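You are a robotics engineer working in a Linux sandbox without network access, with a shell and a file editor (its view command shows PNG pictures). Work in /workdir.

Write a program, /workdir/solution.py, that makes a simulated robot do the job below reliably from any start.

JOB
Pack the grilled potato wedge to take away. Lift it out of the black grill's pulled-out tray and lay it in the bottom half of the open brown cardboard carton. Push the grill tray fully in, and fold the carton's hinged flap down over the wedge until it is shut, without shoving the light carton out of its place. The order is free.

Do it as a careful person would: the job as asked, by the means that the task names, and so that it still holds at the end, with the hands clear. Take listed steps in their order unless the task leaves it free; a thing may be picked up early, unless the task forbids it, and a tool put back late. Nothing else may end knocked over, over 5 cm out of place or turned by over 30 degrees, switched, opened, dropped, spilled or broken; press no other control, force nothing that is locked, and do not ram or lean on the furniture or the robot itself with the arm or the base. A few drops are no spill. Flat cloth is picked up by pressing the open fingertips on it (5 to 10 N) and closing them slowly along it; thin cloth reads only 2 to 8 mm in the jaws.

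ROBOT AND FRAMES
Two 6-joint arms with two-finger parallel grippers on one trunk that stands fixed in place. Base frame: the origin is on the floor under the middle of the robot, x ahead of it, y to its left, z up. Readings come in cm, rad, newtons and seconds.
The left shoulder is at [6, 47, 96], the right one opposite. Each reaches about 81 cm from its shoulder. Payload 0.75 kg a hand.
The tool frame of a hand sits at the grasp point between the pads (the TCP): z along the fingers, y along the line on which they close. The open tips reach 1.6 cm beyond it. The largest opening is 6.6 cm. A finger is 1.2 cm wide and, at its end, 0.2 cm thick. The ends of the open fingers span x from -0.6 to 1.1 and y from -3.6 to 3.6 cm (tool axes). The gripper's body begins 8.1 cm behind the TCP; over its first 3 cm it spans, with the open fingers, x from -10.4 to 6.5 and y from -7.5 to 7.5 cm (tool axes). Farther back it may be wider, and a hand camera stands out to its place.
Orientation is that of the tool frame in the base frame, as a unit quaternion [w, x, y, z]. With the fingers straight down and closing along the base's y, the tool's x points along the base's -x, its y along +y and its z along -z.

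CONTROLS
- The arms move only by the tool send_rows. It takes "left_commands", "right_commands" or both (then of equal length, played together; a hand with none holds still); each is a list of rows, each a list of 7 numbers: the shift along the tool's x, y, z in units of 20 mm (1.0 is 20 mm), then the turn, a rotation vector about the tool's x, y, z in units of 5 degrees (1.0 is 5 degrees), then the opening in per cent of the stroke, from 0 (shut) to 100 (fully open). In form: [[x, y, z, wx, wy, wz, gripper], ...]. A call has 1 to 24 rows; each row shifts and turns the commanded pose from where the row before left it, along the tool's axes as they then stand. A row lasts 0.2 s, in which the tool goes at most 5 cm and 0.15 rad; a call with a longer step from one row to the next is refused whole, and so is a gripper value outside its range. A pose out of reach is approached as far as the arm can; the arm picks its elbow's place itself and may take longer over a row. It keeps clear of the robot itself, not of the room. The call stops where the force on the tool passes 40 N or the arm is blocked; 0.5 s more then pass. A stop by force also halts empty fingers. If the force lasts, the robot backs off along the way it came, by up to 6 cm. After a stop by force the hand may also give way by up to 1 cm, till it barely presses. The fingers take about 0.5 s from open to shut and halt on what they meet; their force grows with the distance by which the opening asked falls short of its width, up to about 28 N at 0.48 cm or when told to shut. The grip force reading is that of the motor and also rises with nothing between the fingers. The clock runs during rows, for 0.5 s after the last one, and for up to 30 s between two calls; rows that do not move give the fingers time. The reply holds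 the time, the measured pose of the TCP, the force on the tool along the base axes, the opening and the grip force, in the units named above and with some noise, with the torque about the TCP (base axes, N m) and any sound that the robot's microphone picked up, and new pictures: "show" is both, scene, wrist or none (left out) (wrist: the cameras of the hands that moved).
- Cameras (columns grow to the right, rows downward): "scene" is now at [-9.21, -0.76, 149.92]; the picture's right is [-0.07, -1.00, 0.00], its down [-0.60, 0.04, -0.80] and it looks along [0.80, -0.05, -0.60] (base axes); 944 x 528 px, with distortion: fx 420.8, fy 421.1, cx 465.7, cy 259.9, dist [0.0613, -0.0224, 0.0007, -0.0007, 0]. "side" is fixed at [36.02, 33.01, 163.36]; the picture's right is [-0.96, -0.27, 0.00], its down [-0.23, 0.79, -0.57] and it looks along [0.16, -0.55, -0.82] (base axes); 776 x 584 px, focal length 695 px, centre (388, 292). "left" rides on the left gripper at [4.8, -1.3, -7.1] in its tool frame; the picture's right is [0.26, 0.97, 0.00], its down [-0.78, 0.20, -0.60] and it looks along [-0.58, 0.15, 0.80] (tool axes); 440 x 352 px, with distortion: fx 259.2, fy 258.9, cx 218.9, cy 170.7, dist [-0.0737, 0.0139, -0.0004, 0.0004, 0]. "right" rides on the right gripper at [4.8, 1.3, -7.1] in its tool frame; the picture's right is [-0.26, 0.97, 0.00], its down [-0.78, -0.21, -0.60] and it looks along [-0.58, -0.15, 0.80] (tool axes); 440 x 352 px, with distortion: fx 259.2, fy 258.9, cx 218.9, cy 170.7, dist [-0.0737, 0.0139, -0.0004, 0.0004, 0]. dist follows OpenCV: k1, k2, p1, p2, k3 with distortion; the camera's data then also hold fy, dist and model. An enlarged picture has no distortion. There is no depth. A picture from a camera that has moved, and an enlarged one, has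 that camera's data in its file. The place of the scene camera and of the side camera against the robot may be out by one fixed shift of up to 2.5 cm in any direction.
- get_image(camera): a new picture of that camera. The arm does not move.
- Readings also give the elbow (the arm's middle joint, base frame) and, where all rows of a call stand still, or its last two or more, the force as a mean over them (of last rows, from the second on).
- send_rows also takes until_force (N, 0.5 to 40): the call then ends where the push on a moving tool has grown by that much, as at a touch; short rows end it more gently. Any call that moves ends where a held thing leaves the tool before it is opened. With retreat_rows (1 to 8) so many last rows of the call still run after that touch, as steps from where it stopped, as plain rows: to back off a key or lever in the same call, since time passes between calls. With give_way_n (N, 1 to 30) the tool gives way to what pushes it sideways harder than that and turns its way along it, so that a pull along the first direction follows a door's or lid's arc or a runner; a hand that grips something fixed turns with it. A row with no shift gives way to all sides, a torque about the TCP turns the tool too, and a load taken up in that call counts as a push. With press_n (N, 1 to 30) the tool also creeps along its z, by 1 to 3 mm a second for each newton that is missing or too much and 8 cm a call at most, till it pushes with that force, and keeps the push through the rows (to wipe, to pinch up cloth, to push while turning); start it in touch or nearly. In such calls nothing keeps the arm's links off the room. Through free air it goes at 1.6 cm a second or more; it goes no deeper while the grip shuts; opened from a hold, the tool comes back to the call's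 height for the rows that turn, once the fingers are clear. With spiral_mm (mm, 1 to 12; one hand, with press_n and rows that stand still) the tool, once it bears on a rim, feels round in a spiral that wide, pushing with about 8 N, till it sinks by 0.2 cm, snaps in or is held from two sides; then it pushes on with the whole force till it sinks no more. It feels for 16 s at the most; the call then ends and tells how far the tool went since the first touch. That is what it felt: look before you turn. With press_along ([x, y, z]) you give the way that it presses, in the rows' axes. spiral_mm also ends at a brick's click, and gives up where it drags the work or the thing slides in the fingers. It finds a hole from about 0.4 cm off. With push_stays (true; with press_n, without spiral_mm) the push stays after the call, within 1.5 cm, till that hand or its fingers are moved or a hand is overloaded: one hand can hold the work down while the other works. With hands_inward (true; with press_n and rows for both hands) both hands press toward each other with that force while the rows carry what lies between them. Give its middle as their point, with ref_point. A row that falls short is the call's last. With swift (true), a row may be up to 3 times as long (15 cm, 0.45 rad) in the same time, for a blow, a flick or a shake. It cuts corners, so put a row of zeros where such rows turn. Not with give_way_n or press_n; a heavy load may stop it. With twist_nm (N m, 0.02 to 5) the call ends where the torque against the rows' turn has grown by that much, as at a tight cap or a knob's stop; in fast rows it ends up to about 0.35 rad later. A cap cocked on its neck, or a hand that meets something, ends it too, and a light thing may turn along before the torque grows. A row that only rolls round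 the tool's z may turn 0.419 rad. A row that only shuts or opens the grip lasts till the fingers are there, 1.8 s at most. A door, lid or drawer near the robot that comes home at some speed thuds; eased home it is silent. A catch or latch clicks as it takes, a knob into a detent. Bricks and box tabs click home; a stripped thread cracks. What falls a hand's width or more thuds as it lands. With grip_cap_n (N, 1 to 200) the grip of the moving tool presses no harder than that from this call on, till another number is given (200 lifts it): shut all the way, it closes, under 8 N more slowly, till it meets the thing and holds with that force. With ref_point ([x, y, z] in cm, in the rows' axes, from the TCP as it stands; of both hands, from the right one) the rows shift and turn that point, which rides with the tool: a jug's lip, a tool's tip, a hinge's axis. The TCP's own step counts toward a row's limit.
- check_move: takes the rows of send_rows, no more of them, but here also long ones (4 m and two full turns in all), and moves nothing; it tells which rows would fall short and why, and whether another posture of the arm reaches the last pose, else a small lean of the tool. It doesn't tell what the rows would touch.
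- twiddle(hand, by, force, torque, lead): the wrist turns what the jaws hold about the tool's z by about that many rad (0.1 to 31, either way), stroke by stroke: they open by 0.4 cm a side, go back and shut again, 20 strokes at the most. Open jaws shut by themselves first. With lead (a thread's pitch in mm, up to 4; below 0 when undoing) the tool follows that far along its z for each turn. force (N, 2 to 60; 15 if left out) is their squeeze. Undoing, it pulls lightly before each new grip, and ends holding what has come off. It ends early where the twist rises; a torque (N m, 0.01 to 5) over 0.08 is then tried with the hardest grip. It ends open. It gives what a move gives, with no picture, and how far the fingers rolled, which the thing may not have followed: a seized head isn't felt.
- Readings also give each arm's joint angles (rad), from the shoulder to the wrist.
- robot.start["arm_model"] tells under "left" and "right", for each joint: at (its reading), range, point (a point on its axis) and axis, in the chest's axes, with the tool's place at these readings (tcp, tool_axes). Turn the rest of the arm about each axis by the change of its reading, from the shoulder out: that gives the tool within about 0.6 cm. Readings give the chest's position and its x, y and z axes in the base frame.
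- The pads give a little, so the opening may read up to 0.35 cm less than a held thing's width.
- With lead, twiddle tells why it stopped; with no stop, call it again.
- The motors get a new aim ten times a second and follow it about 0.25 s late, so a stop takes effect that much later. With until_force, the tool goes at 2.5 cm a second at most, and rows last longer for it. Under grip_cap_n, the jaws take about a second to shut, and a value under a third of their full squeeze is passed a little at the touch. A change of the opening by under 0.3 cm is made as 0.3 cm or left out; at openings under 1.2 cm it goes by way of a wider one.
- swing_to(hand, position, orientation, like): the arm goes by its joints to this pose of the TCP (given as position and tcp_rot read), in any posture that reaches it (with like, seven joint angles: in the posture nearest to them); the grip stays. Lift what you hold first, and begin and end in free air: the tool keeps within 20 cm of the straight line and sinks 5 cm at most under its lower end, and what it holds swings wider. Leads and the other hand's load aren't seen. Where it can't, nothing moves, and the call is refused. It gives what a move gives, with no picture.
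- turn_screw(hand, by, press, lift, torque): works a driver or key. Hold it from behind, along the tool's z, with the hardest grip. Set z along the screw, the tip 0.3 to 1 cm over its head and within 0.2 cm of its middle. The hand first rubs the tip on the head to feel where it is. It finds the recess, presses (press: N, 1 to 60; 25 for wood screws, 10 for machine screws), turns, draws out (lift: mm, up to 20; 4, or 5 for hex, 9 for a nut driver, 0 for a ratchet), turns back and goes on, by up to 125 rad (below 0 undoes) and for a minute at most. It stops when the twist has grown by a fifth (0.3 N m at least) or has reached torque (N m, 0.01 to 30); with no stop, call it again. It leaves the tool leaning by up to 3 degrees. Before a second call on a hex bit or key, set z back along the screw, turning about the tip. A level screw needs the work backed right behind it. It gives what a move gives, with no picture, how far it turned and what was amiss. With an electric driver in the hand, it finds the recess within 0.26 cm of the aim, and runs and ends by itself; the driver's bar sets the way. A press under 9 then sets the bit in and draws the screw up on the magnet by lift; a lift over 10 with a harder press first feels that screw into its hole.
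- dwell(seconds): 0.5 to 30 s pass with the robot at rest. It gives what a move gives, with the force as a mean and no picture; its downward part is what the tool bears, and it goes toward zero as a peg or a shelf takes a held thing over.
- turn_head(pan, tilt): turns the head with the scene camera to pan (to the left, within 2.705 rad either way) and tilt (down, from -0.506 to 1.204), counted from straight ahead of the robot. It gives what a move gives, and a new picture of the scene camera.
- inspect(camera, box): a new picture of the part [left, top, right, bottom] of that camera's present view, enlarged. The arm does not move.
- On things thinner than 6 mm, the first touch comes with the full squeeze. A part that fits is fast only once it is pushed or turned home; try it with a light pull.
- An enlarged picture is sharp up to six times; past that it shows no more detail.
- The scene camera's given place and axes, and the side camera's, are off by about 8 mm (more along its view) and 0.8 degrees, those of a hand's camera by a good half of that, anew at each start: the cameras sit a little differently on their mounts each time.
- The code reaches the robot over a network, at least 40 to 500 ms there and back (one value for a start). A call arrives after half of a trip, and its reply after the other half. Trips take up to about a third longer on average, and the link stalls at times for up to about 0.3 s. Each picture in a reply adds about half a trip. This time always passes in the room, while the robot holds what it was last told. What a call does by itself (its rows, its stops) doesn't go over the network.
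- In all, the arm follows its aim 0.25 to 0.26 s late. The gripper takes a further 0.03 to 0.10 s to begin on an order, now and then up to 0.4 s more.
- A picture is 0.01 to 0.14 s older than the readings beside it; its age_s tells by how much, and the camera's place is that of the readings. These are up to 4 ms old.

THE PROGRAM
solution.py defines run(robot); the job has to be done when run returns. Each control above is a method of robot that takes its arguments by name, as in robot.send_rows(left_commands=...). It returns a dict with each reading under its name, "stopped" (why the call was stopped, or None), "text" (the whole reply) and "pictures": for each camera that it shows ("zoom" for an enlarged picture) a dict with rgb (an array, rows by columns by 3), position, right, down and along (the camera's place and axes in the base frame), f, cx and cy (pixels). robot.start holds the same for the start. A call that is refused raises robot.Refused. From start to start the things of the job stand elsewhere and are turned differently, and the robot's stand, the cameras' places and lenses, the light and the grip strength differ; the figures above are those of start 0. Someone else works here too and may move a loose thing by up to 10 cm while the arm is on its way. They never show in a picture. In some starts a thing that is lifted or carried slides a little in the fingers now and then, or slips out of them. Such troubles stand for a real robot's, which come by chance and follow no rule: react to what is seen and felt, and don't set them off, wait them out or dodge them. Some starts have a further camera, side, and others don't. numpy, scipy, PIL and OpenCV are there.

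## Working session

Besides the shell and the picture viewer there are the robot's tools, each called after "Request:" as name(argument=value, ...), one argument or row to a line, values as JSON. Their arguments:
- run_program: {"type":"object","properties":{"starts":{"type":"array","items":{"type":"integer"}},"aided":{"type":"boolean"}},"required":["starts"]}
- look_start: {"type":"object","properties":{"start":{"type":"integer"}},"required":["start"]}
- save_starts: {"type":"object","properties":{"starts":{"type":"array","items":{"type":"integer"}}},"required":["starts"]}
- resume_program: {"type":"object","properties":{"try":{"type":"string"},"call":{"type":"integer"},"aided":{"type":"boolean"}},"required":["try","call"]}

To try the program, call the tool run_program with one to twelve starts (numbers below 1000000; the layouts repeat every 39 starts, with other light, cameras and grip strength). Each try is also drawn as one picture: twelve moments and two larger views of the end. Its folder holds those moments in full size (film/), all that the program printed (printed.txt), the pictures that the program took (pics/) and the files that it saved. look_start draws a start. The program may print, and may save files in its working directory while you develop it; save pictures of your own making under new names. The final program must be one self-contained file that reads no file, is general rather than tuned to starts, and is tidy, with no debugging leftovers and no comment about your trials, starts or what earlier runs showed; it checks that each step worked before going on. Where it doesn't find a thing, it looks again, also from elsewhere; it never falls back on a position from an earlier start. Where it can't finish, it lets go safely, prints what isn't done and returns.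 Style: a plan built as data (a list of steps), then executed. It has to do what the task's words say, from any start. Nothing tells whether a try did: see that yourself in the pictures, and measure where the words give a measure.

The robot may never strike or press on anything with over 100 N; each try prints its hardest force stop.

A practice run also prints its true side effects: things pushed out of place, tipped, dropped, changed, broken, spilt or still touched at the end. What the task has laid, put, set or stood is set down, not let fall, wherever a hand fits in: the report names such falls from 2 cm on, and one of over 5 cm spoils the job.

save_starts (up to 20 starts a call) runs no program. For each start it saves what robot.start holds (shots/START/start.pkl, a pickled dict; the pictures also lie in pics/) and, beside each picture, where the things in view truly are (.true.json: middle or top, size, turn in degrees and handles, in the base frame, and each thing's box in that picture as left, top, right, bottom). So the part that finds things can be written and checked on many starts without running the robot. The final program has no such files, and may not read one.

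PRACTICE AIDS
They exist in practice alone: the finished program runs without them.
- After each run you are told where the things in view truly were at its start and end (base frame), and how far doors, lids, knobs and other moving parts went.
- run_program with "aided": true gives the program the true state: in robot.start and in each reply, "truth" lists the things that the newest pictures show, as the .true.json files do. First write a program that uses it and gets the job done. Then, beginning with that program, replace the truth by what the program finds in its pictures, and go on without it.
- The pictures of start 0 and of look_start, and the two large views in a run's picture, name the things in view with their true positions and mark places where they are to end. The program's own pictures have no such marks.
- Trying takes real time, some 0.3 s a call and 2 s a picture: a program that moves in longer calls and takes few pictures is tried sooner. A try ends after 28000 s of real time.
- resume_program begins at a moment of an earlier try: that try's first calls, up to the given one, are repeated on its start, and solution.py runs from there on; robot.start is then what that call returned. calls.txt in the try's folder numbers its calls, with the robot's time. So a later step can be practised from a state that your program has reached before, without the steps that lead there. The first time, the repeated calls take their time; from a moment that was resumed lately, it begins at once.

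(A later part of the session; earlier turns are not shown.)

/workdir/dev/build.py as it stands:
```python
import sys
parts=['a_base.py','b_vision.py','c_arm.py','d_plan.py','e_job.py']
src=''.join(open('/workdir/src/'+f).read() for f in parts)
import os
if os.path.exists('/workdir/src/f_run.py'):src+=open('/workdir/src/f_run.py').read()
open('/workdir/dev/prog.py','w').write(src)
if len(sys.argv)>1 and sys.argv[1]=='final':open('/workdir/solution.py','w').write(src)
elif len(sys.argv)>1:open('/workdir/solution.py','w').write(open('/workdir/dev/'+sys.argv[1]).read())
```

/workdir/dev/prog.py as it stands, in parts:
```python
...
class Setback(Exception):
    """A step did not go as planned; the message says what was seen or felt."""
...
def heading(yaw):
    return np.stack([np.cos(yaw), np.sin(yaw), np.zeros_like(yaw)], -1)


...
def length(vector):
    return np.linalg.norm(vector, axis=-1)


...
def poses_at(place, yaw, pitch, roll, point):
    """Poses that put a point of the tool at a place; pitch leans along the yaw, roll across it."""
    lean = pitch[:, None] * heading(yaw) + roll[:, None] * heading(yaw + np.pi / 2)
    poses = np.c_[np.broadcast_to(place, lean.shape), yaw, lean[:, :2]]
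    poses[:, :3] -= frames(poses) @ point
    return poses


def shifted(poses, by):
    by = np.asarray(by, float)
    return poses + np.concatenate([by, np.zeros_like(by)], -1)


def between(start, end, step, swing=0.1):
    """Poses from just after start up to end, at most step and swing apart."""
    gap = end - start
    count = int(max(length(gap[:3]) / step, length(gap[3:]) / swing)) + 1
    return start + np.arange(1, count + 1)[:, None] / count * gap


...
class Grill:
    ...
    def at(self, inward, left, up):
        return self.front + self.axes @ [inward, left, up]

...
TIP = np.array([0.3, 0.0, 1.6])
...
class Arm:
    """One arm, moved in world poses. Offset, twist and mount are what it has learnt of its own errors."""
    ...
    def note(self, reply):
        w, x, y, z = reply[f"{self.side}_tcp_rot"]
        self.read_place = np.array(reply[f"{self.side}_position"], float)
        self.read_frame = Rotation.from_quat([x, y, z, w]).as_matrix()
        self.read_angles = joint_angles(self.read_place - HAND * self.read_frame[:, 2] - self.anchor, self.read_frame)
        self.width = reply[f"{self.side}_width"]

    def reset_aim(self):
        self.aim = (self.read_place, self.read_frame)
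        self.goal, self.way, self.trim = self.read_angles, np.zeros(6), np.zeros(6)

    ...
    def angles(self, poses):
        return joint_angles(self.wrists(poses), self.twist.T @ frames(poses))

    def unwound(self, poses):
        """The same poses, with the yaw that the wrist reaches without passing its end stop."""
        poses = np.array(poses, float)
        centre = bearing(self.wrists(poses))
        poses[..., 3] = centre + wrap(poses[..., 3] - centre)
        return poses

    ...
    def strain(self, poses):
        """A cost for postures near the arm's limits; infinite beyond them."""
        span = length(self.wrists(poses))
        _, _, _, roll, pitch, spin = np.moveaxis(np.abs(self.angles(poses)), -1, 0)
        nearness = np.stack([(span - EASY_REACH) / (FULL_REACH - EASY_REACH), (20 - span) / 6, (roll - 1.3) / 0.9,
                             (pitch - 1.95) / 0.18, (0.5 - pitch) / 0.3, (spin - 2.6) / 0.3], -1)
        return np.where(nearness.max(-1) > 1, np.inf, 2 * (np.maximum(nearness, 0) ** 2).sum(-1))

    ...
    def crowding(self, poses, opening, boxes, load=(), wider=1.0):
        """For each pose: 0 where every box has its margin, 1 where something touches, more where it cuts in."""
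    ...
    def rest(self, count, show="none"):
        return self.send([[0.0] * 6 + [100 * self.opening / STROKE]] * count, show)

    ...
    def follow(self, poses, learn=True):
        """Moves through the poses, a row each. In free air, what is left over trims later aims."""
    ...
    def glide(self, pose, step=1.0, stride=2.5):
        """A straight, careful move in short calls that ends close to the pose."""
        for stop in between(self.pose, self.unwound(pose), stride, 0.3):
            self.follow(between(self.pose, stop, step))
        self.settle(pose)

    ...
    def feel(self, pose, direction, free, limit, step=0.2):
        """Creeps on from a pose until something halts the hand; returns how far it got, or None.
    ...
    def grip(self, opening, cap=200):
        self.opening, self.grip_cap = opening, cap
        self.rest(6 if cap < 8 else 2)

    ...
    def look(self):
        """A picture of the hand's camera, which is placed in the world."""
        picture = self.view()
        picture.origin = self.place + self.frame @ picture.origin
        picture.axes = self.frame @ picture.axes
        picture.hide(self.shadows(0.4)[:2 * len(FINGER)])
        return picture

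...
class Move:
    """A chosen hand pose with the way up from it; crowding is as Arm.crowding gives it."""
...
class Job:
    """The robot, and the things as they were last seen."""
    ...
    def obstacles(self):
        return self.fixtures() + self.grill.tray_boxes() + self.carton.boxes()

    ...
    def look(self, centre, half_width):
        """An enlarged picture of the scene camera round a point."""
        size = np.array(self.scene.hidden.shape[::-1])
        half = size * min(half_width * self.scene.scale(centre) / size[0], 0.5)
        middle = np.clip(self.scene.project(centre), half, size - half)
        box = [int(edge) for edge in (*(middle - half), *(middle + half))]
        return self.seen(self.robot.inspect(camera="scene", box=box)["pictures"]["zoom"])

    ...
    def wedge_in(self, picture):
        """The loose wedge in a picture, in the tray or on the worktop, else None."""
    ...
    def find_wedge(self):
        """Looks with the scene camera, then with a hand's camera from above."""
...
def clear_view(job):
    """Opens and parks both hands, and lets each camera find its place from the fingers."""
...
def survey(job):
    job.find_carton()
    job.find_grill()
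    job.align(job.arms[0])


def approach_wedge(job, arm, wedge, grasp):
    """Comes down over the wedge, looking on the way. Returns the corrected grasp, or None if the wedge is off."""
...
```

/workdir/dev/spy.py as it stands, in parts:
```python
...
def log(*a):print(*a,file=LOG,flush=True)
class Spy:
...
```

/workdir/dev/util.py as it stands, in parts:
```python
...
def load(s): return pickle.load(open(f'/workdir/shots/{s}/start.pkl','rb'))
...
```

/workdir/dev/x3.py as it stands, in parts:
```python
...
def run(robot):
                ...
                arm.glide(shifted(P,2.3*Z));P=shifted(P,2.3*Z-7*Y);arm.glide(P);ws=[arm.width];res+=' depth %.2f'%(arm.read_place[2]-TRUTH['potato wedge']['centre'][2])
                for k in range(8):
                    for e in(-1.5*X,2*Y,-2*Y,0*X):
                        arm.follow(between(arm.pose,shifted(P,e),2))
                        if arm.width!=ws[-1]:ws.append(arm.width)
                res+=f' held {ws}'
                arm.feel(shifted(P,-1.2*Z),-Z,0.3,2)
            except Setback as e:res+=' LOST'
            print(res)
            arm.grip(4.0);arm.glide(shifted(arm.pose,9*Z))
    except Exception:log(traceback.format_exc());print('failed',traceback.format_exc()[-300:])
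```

```bash
cd /workdir; cat > dev/x4.py <<'E'
import sys,random,json;sys.path.insert(0,'/workdir/dev')
from spy import *
from prog import *
def quiet(f,*a):
    try:f(*a);return True
    except Setback as e:return False
def one(*a):return poses_at(a[0],*[np.array([v],float) for v in a[1:]],TIP)
ONCE=[None]
def send(self,rows,show="none"):
    kw={} if ONCE[0]==self.grip_cap else dict(grip_cap_n=self.grip_cap)
    ONCE[0]=self.grip_cap
    reply=self.robot.send_rows(**{f"{self.side}_commands":rows},show=show,**kw)
    self.note(reply);self.force=reply[f'{self.side}_grip_force']
    if reply["stopped"]:
        self.reset_aim();raise Setback(reply['stopped'])
    return reply
def run(robot):
    job=prog.Job(Spy(robot));arm=job.arms[0]
    try:
        prog.clear_view(job);prog.survey(job)
        prog.Arm.send=send
        home=job.grill.at(-11,0,0)
        for mode in 'CBCBC':
            w=job.wedge_in(arm.look()) or job.find_wedge()
            opts=[]
            for fl in(0,np.pi):
                pose=arm.unwound(one(w.foot+Z*0.22,w.yaw+fl,0,-np.cos(fl)*0.17))
                opts.append((arm.strain(pose)[0]+12*arm.crowding(pose,2.7,job.obstacles())[0]**2+0.3*abs(arm.angles(pose)[0,5]),fl,pose[0]))
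            cost,fl,pose=min(opts)
            if cost>10:print('noroom');return
            g=prog.approach_wedge(job,arm,w,Move(pose,Z,2.7,0,0))
            if g is None:log('no');continue
            above=shifted(g.pose,1.0*Z);arm.glide(above);arm.feel(above,-Z,0.2,2.5)
            quiet(arm.grip,0,4);w0=arm.width;res=f'{mode} pinch {w0} {arm.force}'
            if mode=='C':
                quiet(arm.grip,2.2,200);quiet(arm.grip,w0-0.07,200);arm.rest(2);res+=f' pos {arm.width} {arm.force}'
            floor=arm.pose;to=(home-w.foot)*[1,1,0];to*=min(1,3/length(to));n=0;fs=[]
            try:
                for k in(0.15,0.3):arm.follow(shifted(arm.pose,0.15*Z)[None],learn=False)
                arm.glide(shifted(floor,2.3*Z));P=shifted(floor,2.3*Z+to)
                for k in range(10):
                    for e in(-1.5*X,2*Y,-2*Y,0*X):
                        arm.follow(between(arm.pose,shifted(P,e),2));n+=1;fs.append(arm.force)
                        if TRUTH['potato wedge']['centre'][2]<83.2:raise Setback('x')
                res+=f' held {arm.width}'
                arm.glide(shifted(floor,0.2*Z+to))
            except Setback as e:res+=f' LOST after {n} w {arm.width}'
            print(res,fs[-4:])
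            arm.grip(4.0);arm.glide(shifted(floor,9*Z+to))
    except Exception:log(traceback.format_exc());print('failed',traceback.format_exc()[-300:])
E
python3 dev/build.py x4.py
```

```text
(no output)
```

Request:
run_program(
  starts=[3,5,13,10],
  aided=true,
)

```text
start 3: the program ran to its end; ended at 350 s after 283 calls; force stops 0; side effects: none; picture: runs/018_start3/film.png
truly, at the start (base frame, cm): potato wedge middle [35.9, -35.5, 82.7], turned 27.0 degrees; burger box top [31.7, 5.8, 80.2], turned 14.0 degrees; grill tray middle [35.2, -35.2, 82.2], slid to 17.0 (shut 0.0, open 19.0); burger box lid middle [29.1, 16.8, 89.0], turned to 110.2 degrees (shut 0.0, open 165.0); burger box middle [31.7, 5.8, 81.8], turned 14.0 degrees; party grill middle [56.5, -34.0, 84.6], turned -86.0 degrees; pail lid middle [60.8, 13.4, 95.9], turned -90.0 degrees; waffle iron lid middle [58.2, -3.5, 86.5], turned to -0.0 degrees (shut 0.0, open 84.0); olive tongs arm middle [59.7, 18.5, 88.8], turned to -0.0 degrees (shut 0.0, open 7.0); waffle iron middle [57.8, -3.5, 83.0], turned -90.0 degrees; olive tongs middle [61.6, 20.4, 90.7], turned -85.0 degrees; olives pail middle [61.0, 16.8, 87.5], turned -28.0 degrees
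truly, at the end (base frame, cm): potato wedge middle [33.8, -35.3, 82.7], turned 13.0 degrees; burger box top [31.7, 5.8, 80.2], turned 14.0 degrees; grill tray middle [36.0, -35.2, 82.2], slid to 16.26 (shut 0.0, open 19.0); burger box lid middle [29.1, 16.8, 89.0], turned to 110.2 degrees (shut 0.0, open 165.0); party grill middle [56.5, -34.0, 84.6], turned -86.0 degrees; mince toast middle [38.0, 77.0, 97.8], turned -20.0 degrees; glass plate middle [38.0, 77.0, 96.7], turned -90.0 degrees; waffle iron lid middle [58.2, -3.5, 86.5], turned to -0.0 degrees (shut 0.0, open 84.0); waffle iron middle [57.8, -3.5, 83.0], turned -90.0 degrees; baking tray middle [48.5, 77.5, 96.2], turned 0.0 degrees; burger box middle [31.7, 5.8, 81.8], turned 14.0 degrees; roast peppers jar middle [57.2, 74.0, 136.6], turned -20.0 degrees; olive tongs middle [61.6, 20.4, 90.7], turned -85.0 degrees; tongs middle [57.2, 77.9, 97.5], turned -20.0 degrees; olive tongs arm middle [59.7, 18.5, 88.8], turned to -0.0 degrees (shut 0.0, open 7.0)
truly, parts that move: grill tray slides from 0 (shut) to 190 (open) mm: 170 at the start, 162.6 to 170 on the way, 162.6 at the end; burger box lid turns from 0 (shut) to 165 (open) degrees: 110.2 at the start, 110.2 to 110.2 on the way, 110.2 at the end; waffle iron lid turns from 0 (shut) to 84 (open) degrees: -0 at the start, -0 to -0 on the way, -0 at the end; olive tongs arm turns from 0 (shut) to 7 (open) degrees: -0 at the start, -0 to -0 on the way, -0 at the end
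C pinch 1.37 4.5 pos 1.37 3.8 held 1.37 [3.2, 2.3, 2.9, 3.0]
B pinch 1.37 5.9 held 1.34 [5.4, 5.6, 5.9, 5.9]
C pinch 1.39 3.4 pos 1.39 2.9 LOST after 0 w 1.3 []
B pinch 1.37 6.3 LOST after 25 w 0.0 [3.6, 4.3, 4.5, 4.3]
C pinch 1.39 5.9 pos 1.39 3.7 LOST after 18 w 1.27 [3.8, 3.4, 3.1, 3.4]

start 5: the program ran to its end; ended at 255 s after 242 calls; force stops 0; side effects: potato wedge was let fall 2 cm into its place; picture: runs/018_start5/film.png
truly, at the start (base frame, cm): potato wedge middle [43.3, -39.1, 82.7], turned 0.0 degrees; burger box top [33.9, -6.5, 80.2], turned 24.0 degrees; grill tray middle [40.2, -35.2, 82.2], slid to 17.0 (shut 0.0, open 19.0); burger box lid middle [29.3, 3.8, 89.0], turned to 110.2 degrees (shut 0.0, open 165.0); mince toast middle [43.0, 77.0, 97.8], turned -20.0 degrees; glass plate middle [43.0, 77.0, 96.7], turned -90.0 degrees; baking tray middle [53.5, 77.5, 96.2], turned 0.0 degrees; party grill middle [61.5, -34.0, 84.6], turned -86.0 degrees; tongs middle [62.1, 77.9, 97.5], turned -20.0 degrees; white cheese piece middle [38.0, 20.0, 81.5], turned -90.0 degrees; food box middle [62.8, 78.5, 98.9], turned 0.0 degrees; burger box middle [33.9, -6.5, 81.8], turned 24.0 degrees; olive tongs middle [66.6, 20.4, 90.7], turned -85.0 degrees; tongs arm middle [64.1, 79.6, 97.4], turned to -0.0 degrees (shut 0.0, open 15.0)
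truly, at the end (base frame, cm): potato wedge middle [38.6, -37.6, 82.7], turned 15.0 degrees; burger box top [33.9, -6.5, 80.2], turned 24.0 degrees; grill tray middle [40.6, -35.2, 82.2], slid to 16.68 (shut 0.0, open 19.0); burger box lid middle [29.3, 3.8, 89.0], turned to 110.2 degrees (shut 0.0, open 165.0); party grill middle [61.5, -34.0, 84.6], turned -86.0 degrees; burger box middle [33.9, -6.5, 81.8], turned 24.0 degrees; grill cord middle [55.2, -38.6, 58.5]; grill plug middle [31.6, -15.5, 59.3], turned -140.0 degrees; white cheese piece middle [38.0, 20.0, 81.5], turned -90.0 degrees; waffle iron lid middle [63.2, -3.5, 86.5], turned to -0.0 degrees (shut 0.0, open 84.0); waffle iron middle [62.8, -3.5, 83.0], turned -90.0 degrees; baking tray middle [53.5, 77.5, 96.2], turned 0.0 degrees
truly, parts that move: grill tray slides from 0 (shut) to 190 (open) mm: 170 at the start, 166.8 to 170 on the way, 166.8 at the end; burger box lid turns from 0 (shut) to 165 (open) degrees: 110.2 at the start, 110.2 to 110.2 on the way, 110.2 at the end; tongs arm turns from 0 (shut) to 15 (open) degrees: -0 at the start, -0 to -0 on the way, -0 at the end; waffle iron lid turns from 0 (shut) to 84 (open) degrees: -0 at the start, -0 to -0 on the way, -0 at the end
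C pinch 1.43 3.5 pos 1.43 3.4 LOST after 15 w 1.32 [3.8, 2.9, 3.5, 2.9]
B pinch 1.41 3.7 LOST after 0 w 0.0 []
C pinch 1.43 4.1 pos 1.43 3.2 LOST after 11 w 1.32 [3.9, 3.7, 3.8, 3.5]
B pinch 1.43 4.0 LOST after 18 w 0.0 [4.0, 3.7, 4.0, 4.0]
C pinch 1.43 4.4 pos 1.43 3.5 LOST after 34 w 1.32 [3.9, 2.7, 3.4, 3.4]

start 13: the program ran to its end; ended at 282 s after 224 calls; force stops 0; side effects: none; picture: runs/018_start13/film.png
truly, at the start (base frame, cm): potato wedge middle [34.5, -42.0, 82.7], turned 54.0 degrees; burger box top [31.9, -10.7, 80.2], turned -41.0 degrees; grill tray middle [35.2, -40.2, 82.2], slid to 17.0 (shut 0.0, open 19.0); burger box lid middle [39.2, -2.1, 89.0], turned to 110.2 degrees (shut 0.0, open 165.0); mince toast middle [38.0, 72.0, 97.8], turned -20.0 degrees; glass plate middle [38.0, 72.0, 96.7], turned -90.0 degrees; baking tray middle [48.5, 72.5, 96.2], turned 0.0 degrees; party grill middle [56.5, -39.0, 84.6], turned -86.0 degrees; tongs middle [57.2, 72.9, 97.5], turned -20.0 degrees; food box middle [57.8, 73.5, 98.9], turned 0.0 degrees; tongs arm middle [59.2, 74.5, 97.4], turned to -0.0 degrees (shut 0.0, open 15.0); burger box middle [31.9, -10.7, 81.8], turned -41.0 degrees; olive tongs middle [61.6, 15.4, 90.7], turned -85.0 degrees; white cheese piece middle [33.0, 15.0, 81.5], turned -90.0 degrees; pail handle middle [27.4, 71.5, 75.2], turned to -0.0 degrees (shut 0.0, open 234.0); olive tongs arm middle [59.7, 13.5, 88.8], turned to -0.0 degrees (shut 0.0, open 7.0)
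truly, at the end (base frame, cm): potato wedge middle [32.3, -39.3, 82.7], turned 57.0 degrees; burger box top [31.9, -10.7, 80.2], turned -41.0 degrees; grill tray middle [36.4, -40.2, 82.2], slid to 15.86 (shut 0.0, open 19.0); burger box lid middle [39.2, -2.1, 89.0], turned to 110.2 degrees (shut 0.0, open 165.0); party grill middle [56.5, -39.0, 84.6], turned -86.0 degrees; burger box middle [31.9, -10.7, 81.8], turned -41.0 degrees; baking tray middle [48.5, 72.5, 96.2], turned 0.0 degrees; roast peppers jar middle [57.2, 69.0, 136.6], turned -20.0 degrees; waffle iron lid middle [58.2, -8.5, 86.5], turned to -0.0 degrees (shut 0.0, open 84.0); tongs middle [57.2, 72.9, 97.5], turned -20.0 degrees; waffle iron middle [57.8, -8.5, 83.0], turned -90.0 degrees; food box middle [57.8, 73.5, 98.9], turned 0.0 degrees; tongs arm middle [59.2, 74.5, 97.4], turned to -0.0 degrees (shut 0.0, open 15.0); white cheese piece middle [33.0, 15.0, 81.5], turned -90.0 degrees
truly, parts that move: grill tray slides from 0 (shut) to 190 (open) mm: 170 at the start, 158.5 to 170 on the way, 158.6 at the end; burger box lid turns from 0 (shut) to 165 (open) degrees: 110.2 at the start, 110.2 to 110.2 on the way, 110.2 at the end; tongs arm turns from 0 (shut) to 15 (open) degrees: -0 at the start, -0 to -0 on the way, -0 at the end; pail handle turns from 0 (shut) to 234 (open) degrees: -0 at the start, -0 to -0 on the way, -0 at the end; olive tongs arm turns from 0 (shut) to 7 (open) degrees: -0 at the start, -0 to -0 on the way, -0 at the end; grill switch turns from -26 (shut) to 26 (open) degrees: -26 at the start, -26 to -26 on the way, -26 at the end; waffle iron lid turns from 0 (shut) to 84 (open) degrees: -0 at the start, -0 to -0 on the way, -0 at the end
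C pinch 1.39 5.6 pos 1.41 3.8 LOST after 0 w 1.3 []
B pinch 1.38 5.6 LOST after 26 w 0.0 [4.9, 4.6, 5.0, 5.1]
C pinch 1.41 3.2 pos 1.42 4.2 LOST after 0 w 1.31 []
B pinch 1.41 6.1 LOST after 4 w 0.0 [5.3, 4.9, 5.2, 0.1]
C pinch 1.38 6.3 pos 1.39 3.1 LOST after 36 w 1.28 [3.6, 3.7, 3.9, 3.4]

start 10: the program ran to its end; ended at 262 s after 248 calls; force stops 0; side effects: potato wedge was let fall 3 cm into its place; picture: runs/018_start10/film.png
truly, at the start (base frame, cm): potato wedge middle [37.8, -24.9, 82.7], turned 143.0 degrees; burger box top [28.1, -9.0, 80.2], turned 16.0 degrees; grill tray middle [35.2, -35.2, 82.2], slid to 17.0 (shut 0.0, open 19.0); burger box lid middle [25.0, 1.8, 89.0], turned to 110.2 degrees (shut 0.0, open 165.0); mince toast middle [38.0, 77.0, 97.8], turned -20.0 degrees; glass plate middle [38.0, 77.0, 96.7], turned -90.0 degrees; baking tray middle [48.5, 77.5, 96.2], turned 0.0 degrees; tongs middle [57.1, 77.9, 97.5], turned -20.0 degrees; white cheese piece middle [33.0, 20.0, 81.5], turned -90.0 degrees; olive tongs middle [61.6, 20.4, 90.7], turned -85.0 degrees; food box middle [57.8, 78.5, 98.9], turned 0.0 degrees; olive tongs arm middle [59.7, 18.5, 88.8], turned to -0.0 degrees (shut 0.0, open 7.0); tongs arm middle [59.1, 79.6, 97.4], turned to -0.0 degrees (shut 0.0, open 15.0); pail lid middle [60.8, 13.4, 95.9], turned -90.0 degrees; olives pail middle [61.0, 16.8, 87.5], turned -28.0 degrees; pail handle middle [27.4, 76.5, 75.2], turned to -0.0 degrees (shut 0.0, open 234.0)
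truly, at the end (base frame, cm): potato wedge middle [33.3, -34.9, 82.7], turned 144.0 degrees; burger box top [28.1, -9.0, 80.2], turned 16.0 degrees; grill tray middle [36.1, -35.2, 82.2], slid to 16.18 (shut 0.0, open 19.0); burger box lid middle [25.0, 1.8, 89.0], turned to 110.2 degrees (shut 0.0, open 165.0); party grill middle [56.5, -34.0, 84.6], turned -86.0 degrees; burger box middle [28.1, -9.0, 81.8], turned 16.0 degrees; mince toast middle [38.0, 77.0, 97.8], turned -20.0 degrees; glass plate middle [38.0, 77.0, 96.7], turned -90.0 degrees; baking tray middle [48.5, 77.5, 96.2], turned 0.0 degrees; white cheese piece middle [33.0, 20.0, 81.5], turned -90.0 degrees; waffle iron lid middle [58.2, -3.5, 86.5], turned to -0.0 degrees (shut 0.0, open 84.0); waffle iron middle [57.8, -3.5, 83.0], turned -90.0 degrees; olive tongs middle [61.6, 20.4, 90.7], turned -85.0 degrees; tongs middle [57.1, 77.9, 97.5], turned -20.0 degrees; olive tongs arm middle [59.7, 18.5, 88.8], turned to -0.0 degrees (shut 0.0, open 7.0); pail lid middle [60.8, 13.4, 95.9], turned -90.0 degrees
truly, parts that move: grill tray slides from 0 (shut) to 190 (open) mm: 170 at the start, 161.8 to 170 on the way, 161.8 at the end; burger box lid turns from 0 (shut) to 165 (open) degrees: 110.2 at the start, 110.2 to 110.2 on the way, 110.2 at the end; olive tongs arm turns from 0 (shut) to 7 (open) degrees: -0 at the start, -0 to -0 on the way, -0 at the end; tongs arm turns from 0 (shut) to 15 (open) degrees: -0 at the start, -0 to -0 on the way, -0 at the end; pail handle turns from 0 (shut) to 234 (open) degrees: -0 at the start, -0 to -0 on the way, -0 at the end; waffle iron lid turns from 0 (shut) to 84 (open) degrees: -0 at the start, -0 to -0 on the way, -0 at the end
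C pinch 1.4 3.0 pos 1.39 1.7 LOST after 3 w 1.3 [1.9, 2.3, 0.0]
B pinch 1.4 4.5 LOST after 14 w 0.0 [4.5, 3.9, 3.8, 3.2]
C pinch 1.4 4.5 pos 1.43 2.6 LOST after 13 w 1.31 [2.2, 2.3, 2.3, 0.0]
B pinch 1.4 4.1 LOST after 30 w 0.0 [3.5, 4.1, 3.7, 0.1]
C pinch 1.43 2.7 pos 1.43 2.8 LOST after 7 w 1.33 [2.1, 1.9, 1.7, 0.1]
```

```bash
cd /workdir; for s in 13 10 5 3; do echo == $s; cut -c1-150 runs/018_start$s/log.txt | grep -E -B3 -A1 "w (1\.[0-9]+) 0\.[0-3] |left the" | head -48; done
```

```text
== 13
  #41 59.1 r n1 [ 34.9  -41.26  84.36] F [-2.  0. -9.] w 1.41 3.6   wedge.centre=[35.2, -41.9, 83.0]
  #42 60.2 r n2 [ 34.65 -41.22  86.08] F [  2.  -0. -11.] w 1.41 3.8   wedge.centre=[34.9, -41.8, 84.8]
  #43 61.2 r n1 [ 34.38 -41.4   86.27] F [13.  4. -7.] w 1.41 3.3   wedge.centre=[34.7, -42.0, 85.0]
  #44 63.1 r n2 [ 31.74 -40.24  86.21] F [ 1.  1. -0.] w 1.3 0.1 stopped in row 2 (right hand): the held thing left the tool; the commanded pose is no
  #45 64.5 r n2 [ 31.74 -40.28  86.2 ] F [-3. -0.  0.] w 3.98 0.1  
--
  #93 121.5 r n1 [ 32.75 -38.87  86.59] F [-10.  -6.  -0.] w 1.34 4.6   wedge.centre=[33.1, -39.6, 85.3]
  #94 122.5 r n1 [ 30.8  -38.98  86.05] F [12.  4. -5.] w 1.34 5.0   wedge.centre=[31.1, -39.7, 84.8]
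  #95 123.7 r n2 [ 32.6  -36.74  86.61] F [-9. -6. -0.] w 1.34 5.1   wedge.centre=[32.9, -37.5, 85.3]
  #96 125.8 r n3 [ 32.51 -40.87  85.99] F [0. 2. 1.] w 0.0 5.8 stopped in row 3 (right hand): the held thing left the tool; the commanded pose is now 
  #97 127.2 r n2 [ 32.55 -40.95  86.  ] F [-1. -0. -1.] w 4.0 0.0  
--
  #121 157.3 r n2 [ 33.15 -40.9   84.02] F [-2. -1.  0.] w 1.42 4.2  
  #122 158.3 r n1 [ 33.12 -40.89  84.1 ] F [-1. -2. -9.] w 1.42 3.7   wedge.centre=[33.5, -41.6, 82.8]
  #123 159.3 r n1 [ 33.2  -40.88  84.18] F [ -1.  -2. -10.] w 1.42 4.2   wedge.centre=[33.5, -41.6, 82.9]
  #124 161.3 r n3 [ 33.21 -40.87  86.09] F [ 0.  1. -3.] w 1.31 0.1 stopped in row 3 (right hand): the held thing left the tool; the commanded pose is
  #125 162.6 r n2 [ 33.25 -40.88  86.1 ] F [3. 2. 1.] w 4.02 0.1  
--
  #151 194.4 r n2 [ 31.14 -39.05  86.14] F [12.  5. -8.] w 1.38 5.3   wedge.centre=[31.4, -39.9, 84.9]
  #152 195.6 r n2 [ 32.76 -36.8   86.73] F [-8. -6. -1.] w 1.38 4.9   wedge.centre=[33.1, -37.7, 85.5]
  #153 196.9 r n3 [ 32.49 -41.03  85.92] F [12.  5. -5.] w 1.38 5.2   wedge.centre=[32.7, -41.8, 84.6]
  #154 198.1 r n2 [ 32.88 -38.91  86.69] F [-10.  -6.   0.] w 1.26 0.1   wedge.centre=[33.3, -39.8, 84.8]
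  #155 199.4 r n1 [ 32.73 -38.77  86.63] F [ 1.  1. -2.] w 0.0 25.8 stopped in row 1 (right hand): the held thing left the tool; the commanded pose is
  #156 200.7 r n2 [ 32.73 -38.8   86.63] F [-2.  1. -1.] w 4.0 0.1  
--
  #217 272.4 r n2 [ 33.11 -36.46  86.68] F [-8. -6. -0.] w 1.39 3.7   wedge.centre=[33.5, -37.2, 85.4]
  #218 273.8 r n3 [ 33.03 -40.53  86.1 ] F [12.  5. -5.] w 1.39 3.9   wedge.centre=[33.4, -41.2, 84.8]
  #219 274.7 r n1 [ 33.21 -38.54  86.65] F [-9. -3. -1.] w 1.39 3.4   wedge.centre=[33.6, -39.2, 85.4]
  #220 276.4 r n1 [ 31.4  -38.54  86.16] F [-1.  1. -1.] w 1.28 0.1 stopped in row 1 (right hand): the held thing left the tool; the commanded pose is
  #221 277.7 r n2 [ 31.39 -38.55  86.15] F [2. 2. 1.] w 3.98 0.1  
== 10
  #51 59.8 r n1 [ 38.13 -24.65  86.26] F [-8. -4.  1.] w 1.39 2.3   wedge.centre=[38.4, -24.2, 85.2]
  #52 61.0 r n3 [ 35.18 -27.57  86.02] F [11.  7. -5.] w 1.39 1.9   wedge.centre=[35.5, -27.2, 84.9]
  #53 61.9 r n2 [ 37.06 -25.38  86.47] F [-10.  -6.   1.] w 1.39 2.3   wedge.centre=[37.4, -25.0, 85.4]
  #54 63.1 r n3 [ 36.73 -29.54  85.96] F [12.  8. -4.] w 1.3 0.0   wedge.centre=[37.1, -29.2, 82.7]  tray.now=16.86
  #55 65.1 r n2 [ 36.74 -29.64  85.99] F [-3. -2. -1.] w 4.0 0.1  
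--
  #96 106.2 r n2 [ 35.86 -32.01  86.4 ] F [-10.  -5.  -0.] w 1.4 3.9   wedge.centre=[36.2, -31.8, 85.3]
  #97 107.0 r n1 [ 34.13 -32.18  85.78] F [12.  4. -4.] w 1.4 3.8   wedge.centre=[34.4, -31.9, 84.7]
  #98 108.0 r n2 [ 35.55 -29.89  86.48] F [-10.  -7.   1.] w 1.4 3.2   wedge.centre=[35.9, -29.6, 85.4]
  #99 110.0 r n3 [ 35.41 -33.94  85.96] F [-2. -1. -2.] w 0.0 15.4 stopped in row 3 (right hand): the held thing left the tool; the commanded pose is 
  #100 111.2 r n2 [ 35.46 -33.92  85.96] F [2. 1. 2.] w 4.0 0.1  
--
  #140 152.0 r n2 [ 34.07 -33.05  86.3 ] F [-11.  -6.  -0.] w 1.43 2.2   wedge.centre=[34.5, -32.9, 85.3]
  #141 153.0 r n2 [ 33.85 -36.83  85.71] F [12.  4. -8.] w 1.43 2.3   wedge.centre=[34.3, -36.7, 84.7]
  #142 153.8 r n1 [ 34.23 -35.14  86.33] F [-8. -4. -0.] w 1.43 2.3   wedge.centre=[34.6, -35.0, 85.3]
  #143 154.6 r n1 [ 32.43 -35.16  85.76] F [12.  4. -5.] w 1.31 0.0   wedge.centre=[32.9, -35.0, 82.7]
  #144 156.6 r n2 [ 32.37 -35.09  85.79] F [-1. -1. -1.] w 4.0 0.0  
--
  #199 211.3 r n2 [ 32.85 -38.07  85.78] F [12.  5. -6.] w 1.4 3.5   wedge.centre=[33.3, -38.1, 84.7]
  #200 212.2 r n1 [ 33.25 -36.35  86.31] F [-9. -4.  3.] w 1.4 4.1   wedge.centre=[33.8, -36.3, 85.3]
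  #201 212.9 r n1 [ 31.28 -36.29  85.61] F [13.  2. -5.] w 1.4 3.7   wedge.centre=[31.8, -36.3, 84.5]
  #202 214.0 r n2 [ 33.09 -34.3   86.53] F [-9. -5.  1.] w 1.23 0.1   wedge.centre=[33.7, -34.2, 83.4]
  #203 215.3 r n3 [ 33.02 -35.09  86.27] F [-3. -1. -1.] w 0.0 15.7 stopped in row 1 (right hand): the held thing left the tool; the commanded pose is
  #204 216.5 r n2 [ 33.03 -35.1   86.28] F [-3.  0. -1.] w 4.0 0.1  
--
  #241 254.0 r n1 [ 33.28 -36.29  86.39] F [-11.  -5.   3.] w 1.43 2.1   wedge.centre=[33.6, -36.1, 85.3]
  #242 254.8 r n1 [ 31.48 -36.29  85.68] F [12.  3. -5.] w 1.43 1.9   wedge.centre=[31.8, -36.1, 84.6]
  #243 255.7 r n2 [ 32.96 -34.29  86.47] F [-9. -6.  0.] w 1.43 1.7   wedge.centre=[33.3, -34.0, 85.4]
  #244 256.7 r n2 [ 32.69 -38.04  85.75] F [12.  5. -6.] w 1.33 0.1   wedge.centre=[33.3, -34.9, 82.7]
  #245 258.7 r n2 [ 32.68 -38.09  85.77] F [-2.  1.  0.] w 4.03 0.0  
== 5
  #59 66.7 r n1 [ 39.39 -37.47  86.05] F [14.  5. -3.] w 1.43 2.9   wedge.centre=[39.3, -37.4, 84.9]
  #60 67.7 r n2 [ 40.93 -35.44  86.39] F [-12.  -7.  -1.] w 1.43 3.5   wedge.centre=[40.9, -35.3, 85.2]
  #61 68.8 r n3 [ 40.81 -39.55  86.18] F [14.  6. -3.] w 1.43 2.9   wedge.centre=[40.8, -39.5, 85.0]
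  #62 70.6 r n2 [ 41.   -37.53  86.44] F [-1. -1.  1.] w 1.32 0.0 stopped in row 2 (right hand): the held thing left the tool; the commanded pose is n
  #63 71.8 r n2 [ 40.99 -37.54  86.44] F [2. 1. 1.] w 4.03 0.1  
--
  #85 95.1 r n6 [ 40.88 -37.81  83.94] F [1. 0. 0.] w 1.41 3.7   wedge.centre=[41.0, -37.7, 82.8]
  #86 95.9 r n1 [ 40.77 -37.72  84.16] F [ -2.  -1. -10.] w 1.41 4.3   wedge.centre=[40.9, -37.7, 83.0]
  #87 96.7 r n1 [ 40.83 -37.7   84.47] F [-3. -2. -9.] w 1.41 3.9   wedge.centre=[41.0, -37.6, 83.3]
  #88 98.6 r n2 [ 40.95 -37.85  86.48] F [0. 0. 0.] w 0.0 21.7 stopped in row 2 (right hand): the held thing left the tool; the commanded pose is now 
  #89 99.8 r n2 [ 40.95 -37.85  86.47] F [ 0. -1.  1.] w 4.0 0.1  
--
  #126 137.5 r n1 [ 37.04 -36.6   85.98] F [14.  6. -3.] w 1.43 3.7   wedge.centre=[37.2, -36.5, 84.8]
  #127 138.5 r n2 [ 38.77 -34.67  86.35] F [-12.  -7.  -1.] w 1.43 3.8   wedge.centre=[38.9, -34.5, 85.2]
  #128 139.5 r n2 [ 38.69 -38.47  86.13] F [14.  6. -4.] w 1.43 3.5   wedge.centre=[38.9, -38.4, 85.0]
  #129 141.0 r n1 [ 38.75 -36.63  86.28] F [5. 2. 2.] w 1.32 0.0 stopped in row 1 (right hand): the held thing left the tool; the commanded pose is no
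  #130 142.6 r n2 [ 38.75 -36.63  86.28] F [-0. -1.  1.] w 4.03 0.0  
--
  #171 183.8 r n1 [ 38.7  -36.86  86.29] F [-12.  -5.  -1.] w 1.43 3.7   wedge.centre=[38.9, -36.7, 85.1]
  #172 184.6 r n1 [ 37.18 -36.85  86.01] F [14.  6. -3.] w 1.43 4.0   wedge.centre=[37.3, -36.7, 84.9]
  #173 185.6 r n2 [ 38.58 -34.76  86.36] F [-12.  -7.  -1.] w 1.43 4.0   wedge.centre=[38.7, -34.6, 85.2]
  #174 187.4 r n3 [ 38.58 -38.89  86.03] F [0. 0. 1.] w 0.0 15.5 stopped in row 3 (right hand): the held thing left the tool; the commanded pose is no
  #175 188.6 r n2 [ 38.57 -38.88  86.02] F [4. 1. 1.] w 4.0 0.0  
--
  #235 247.0 r n1 [ 38.68 -36.83  86.37] F [-12.  -7.  -2.] w 1.43 2.7   wedge.centre=[38.8, -36.7, 85.2]
  #236 247.9 r n1 [ 37.18 -36.81  86.09] F [13.  5. -3.] w 1.43 3.4   wedge.centre=[37.3, -36.7, 84.9]
  #237 248.8 r n2 [ 38.6  -34.79  86.26] F [-12.  -7.  -1.] w 1.43 3.4   wedge.centre=[38.7, -34.6, 85.1]
  #238 250.6 r n3 [ 38.5  -38.92  86.06] F [0. 0. 1.] w 1.32 0.1 stopped in row 3 (right hand): the held thing left the tool; the commanded pose is no
  #239 251.7 r n2 [ 38.5  -38.92  86.06] F [ 1. -0.  1.] w 4.03 0.0  
== 3
  #176 221.0 r n2 [ 34.31 -34.39  84.1 ] F [0. 3. 3.] w 1.39 2.9  
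  #177 222.0 r n1 [ 34.42 -34.35  84.22] F [ -3.  -1. -10.] w 1.39 2.7   wedge.centre=[34.2, -35.1, 82.9]
  #178 222.9 r n1 [ 34.55 -34.29  84.35] F [-3. -1. -9.] w 1.39 2.9   wedge.centre=[34.4, -35.0, 83.0]
  #179 224.3 r n3 [ 34.39 -34.33  86.18] F [  1.  -1. -11.] w 1.39 0.1   wedge.centre=[34.2, -35.1, 84.4]
  #180 225.6 r n1 [ 34.16 -34.17  86.52] F [-5. -2. -0.] w 1.3 0.1 stopped in row 1 (right hand): the held thing left the tool; the commanded pose is 
  #181 227.0 r n2 [ 34.18 -34.16  86.53] F [-5. -2. -1.] w 3.98 0.0  
--
  #229 283.4 r n3 [ 33.97 -36.09  86.14] F [12.  8. -4.] w 1.32 4.3   wedge.centre=[33.7, -36.8, 84.7]
  #230 284.4 r n1 [ 34.08 -34.17  86.72] F [-10.  -7.  -0.] w 1.32 4.5   wedge.centre=[33.8, -34.8, 85.3]
  #231 285.4 r n1 [ 32.51 -34.14  86.18] F [12.  8. -4.] w 1.32 4.3   wedge.centre=[32.2, -34.8, 84.7]
  #232 287.4 r n2 [ 34.06 -31.95  86.62] F [ 1.  1. -1.] w 0.0 0.0 stopped in row 2 (right hand): the held thing left the tool; the commanded pose is 
  #233 288.7 r n2 [ 34.03 -31.98  86.63] F [-3. -2. -2.] w 4.01 0.0  
--
  #276 340.2 r n1 [ 34.08 -34.21  86.62] F [-10.  -8.  -0.] w 1.39 3.4   wedge.centre=[34.0, -34.8, 85.3]
  #277 341.2 r n1 [ 32.62 -34.19  86.04] F [12.  7. -4.] w 1.39 3.1   wedge.centre=[32.4, -34.8, 84.7]
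  #278 342.4 r n2 [ 33.88 -31.96  86.65] F [-10.  -9.  -0.] w 1.39 3.4   wedge.centre=[33.8, -32.6, 85.3]
  #279 344.3 r n3 [ 33.89 -36.07  86.13] F [-2. -2. -1.] w 1.27 0.1 stopped in row 3 (right hand): the held thing left the tool; the commanded pose is
  #280 345.6 r n2 [ 33.89 -36.05  86.13] F [-2. -2. -0.] w 3.98 0.1  
```

```bash
cd /workdir; grep -h "^CH" runs/01[45]_start*/log.txt | cut -c1-200; ls runs/018_start5; head -c 1500 runs/018_start5/calls.txt; python3 - <<'E'
import pickle
d=pickle.load(open('/workdir/shots/3/start.pkl','rb'))
print(d.keys());print(d['text'][:1500])
E
```

```text
CHEESE {'name': 'white cheese piece', 'centre': [33.0, 15.0, 81.5], 'size': [4.5, 4.0, 3.0], 'yaw': -90.0, 'tilt': 0, 'foot_top_z': [80.0, 83.0]}
CH [-0.05  0.17 -0.42] 1 4.38
CH [-0.09  0.2  -0.42] 0 4.38
CH [-0.12  0.24 -0.46] 1 4.38
CH [-0.07  0.16 -0.36] 1 4.38
CH [-0.09  0.16 -0.37] 1 4.38
CH [-0.05  0.21 -0.41] 0 4.38
CH [-0.05  0.22 -0.38] 1 4.38
CH [-0.05  0.25 -0.39] 1 4.38
CH [-0.08  0.22 -0.35] 1 4.38
CH [-0.1   0.23 -0.43] 1 4.38
CH [-0.05  0.23 -0.39] 1 4.38
CH [-0.12  0.17 -0.37] 0 4.38
CHEESE {'name': 'white cheese piece', 'centre': [38.0, 20.0, 81.5], 'size': [4.5, 4.0, 3.0], 'yaw': -90.0, 'tilt': 0, 'foot_top_z': [80.0, 83.0]}
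CH [ 0.14  0.56 -1.86] 1 4.42
CH [ 0.21  0.51 -1.93] 0 4.42
CH [ 0.23  0.52 -1.86] 0 4.42
CH [ 0.14  0.51 -1.87] 0 4.42
CH [ 0.26  0.55 -1.91] 0 4.42
CH [ 0.25  0.61 -1.93] 0 4.42
CH [ 0.25  0.59 -1.89] 0 4.42
CH [ 0.24  0.55 -1.91] 0 4.42
CH [ 0.17  0.57 -1.92] 1 4.42
CH [ 0.18  0.5  -2.03] 2 4.4
CH [ 0.16  0.51 -2.01] 2 4.4
CH [ 0.15  0.49 -2.  ] 3 4.4
calls.txt
film
film.png
log.txt
pics
printed.txt
solution.py
1 1.1 s send_rows
2 3.6 s send_rows
3 4.4 s send_rows
4 5.5 s send_rows
5 8.0 s send_rows
6 8.8 s send_rows
7 10.0 s turn_head
8 10.2 s inspect
9 13.2 s turn_head
10 13.8 s inspect
11 14.9 s send_rows
12 17.3 s send_rows
13 19.5 s send_rows
14 21.6 s send_rows
15 22.4 s send_rows
16 23.2 s send_rows
17 23.2 s inspect
18 24.3 s send_rows
19 25.4 s send_rows
20 25.6 s inspect
21 26.6 s send_rows
22 29.3 s send_rows
23 31.8 s send_rows
24 32.6 s send_rows
25 33.4 s send_rows
26 34.6 s send_rows
27 35.5 s send_rows
28 36.5 s send_rows
29 37.5 s send_rows
30 38.2 s send_rows
31 39.3 s send_rows
32 40.2 s send_rows
33 41.0 s send_rows
34 42.0 s send_rows
35 42.8 s send_rows
36 43.5 s send_rows
37 44.3 s send_rows
38 45.1 s send_rows
39 45.8 s send_rows
40 48.4 s send_rows
41 49.4 s send_rows
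42 50.5 s send_rows
43 51.5 s send_rows
44 52.3 s send_rows
45 53.0 s send_rows
46 54.2 s send_rows
47 55.4 s send_rows
48 56.3 s send_rows
49 57.5 s send_rows
50 58.5 s send_rows
51 59.2 s send_rows
52 60.2 s send_rows
53 61.4 s send_rows
54 62.4 s send_rows
55 63.1 s send_rows
56 64.1 s send_rows
57 65.2 s send_rows
58 65.9 s send_rows
59 66.7 s send_rows
60 67.7 s send_rows
61 68.8 s send_rows
62 70.6 s send_rows
63 71.8 s send_rows
64 72.9 s send_rows
65 74.1 s send_rows
66 75.3 s send_rows
67 76.0 s send_rows
68 78.1 s send_rows
69 78.9 s send_rows
70 79.7 s send_rows
71 80.9 s send_rows
72 81.9 s send_rows
73 83.0 s send_rows
74 84.0 s send_rows
75 84.8 s send_rows
76 85.8 s send_rows
77 dict_keys(['stopped', 'text', 'clock', 'left_position', 'left_tcp_rot', 'left_ft_force', 'left_torque', 'left_width', 'left_grip_force', 'left_joint angles', 'left_elbow', 'right_position', 'right_tcp_rot', 'right_ft_force', 'right_torque', 'right_width', 'right_grip_force', 'right_joint angles', 'right_elbow', 'chest position', 'chest axes', 'head pan, tilt', 'pictures', 'arm_model'])
clock: 0.0
left_position: [28.8, 3.52, 107.11]
left_tcp_rot: [-0.004, 0.001, 1.0, 0.006]
left_ft_force: [-0.2, 1.4, -1.1]
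left_torque: [-0.06, 0.01, 0.03]
left_width: 6.6
left_grip_force: 0.0
left_joint angles: [1.087, 0.543, 0.0, 0.744, 0.002, 1.871, 1.086]
left_elbow: [15.61, 28.79, 118.58]
right_position: [33.65, -31.1, 107.44]
right_tcp_rot: [-0.003, 0.0, 1.0, -0.002]
right_ft_force: [-0.4, 0.0, -1.2]
right_torque: [0.0, -0.04, 0.01]
right_width: 6.6
right_grip_force: 0.0
right_joint angles: [0.522, -0.127, 0.0, 1.669, 0.0, 1.609, 0.52]
right_elbow: [7.78, -45.99, 126.51]
chest position: [0.0, 0.01, 95.98]
chest axes: [[1.0, -0.0002, 0.0], [0.0002, 1.0, 0.0], [0.0, 0.0, 1.0]]
head pan, tilt: [-0.003, 0.934]
```

```bash
cd /workdir; python3 - <<'E'
s=open('dev/x4.py').read()
s=s.replace("for mode in 'CBCBC':","for mode,cap in (('rest',4),('circ',4),('jerk',10),('rest',4),('jerk',16),('jerk',200),('jerk',200)):")
s=s.replace("quiet(arm.grip,0,4);w0","quiet(arm.grip,0,cap);arm.rest(2);w0").replace("res=f'{mode} pinch","res=f'{mode} {cap} pinch")
s=s.replace("""                for k in range(10):
                    for e in(-1.5*X,2*Y,-2*Y,0*X):
                        arm.follow(between(arm.pose,shifted(P,e),2));n+=1;fs.append(arm.force)
                        if TRUTH['potato wedge']['centre'][2]<83.2:raise Setback('x')
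""","""                arm.glide(P);n=0.5
                for k in range(6):
                    if mode=='rest':arm.rest(24);n+=5
                    elif mode=='circ':arm.follow(shifted(P,1.2*(heading(np.arange(1,25)*np.pi/12)-X)),learn=False);n+=5
                    else:
                        for e in(-1.5*X,2*Y,-2*Y,1*X,0*X):arm.follow(between(arm.pose,shifted(P,e),2));n+=1
                    if TRUTH['potato wedge']['centre'][2]<83.2:raise Setback('x')
""").replace("print(res,fs[-4:])","print(res)")
open('dev/x4.py','w').write(s)
E
python3 dev/build.py x4.py
```

```text
(no output)
```

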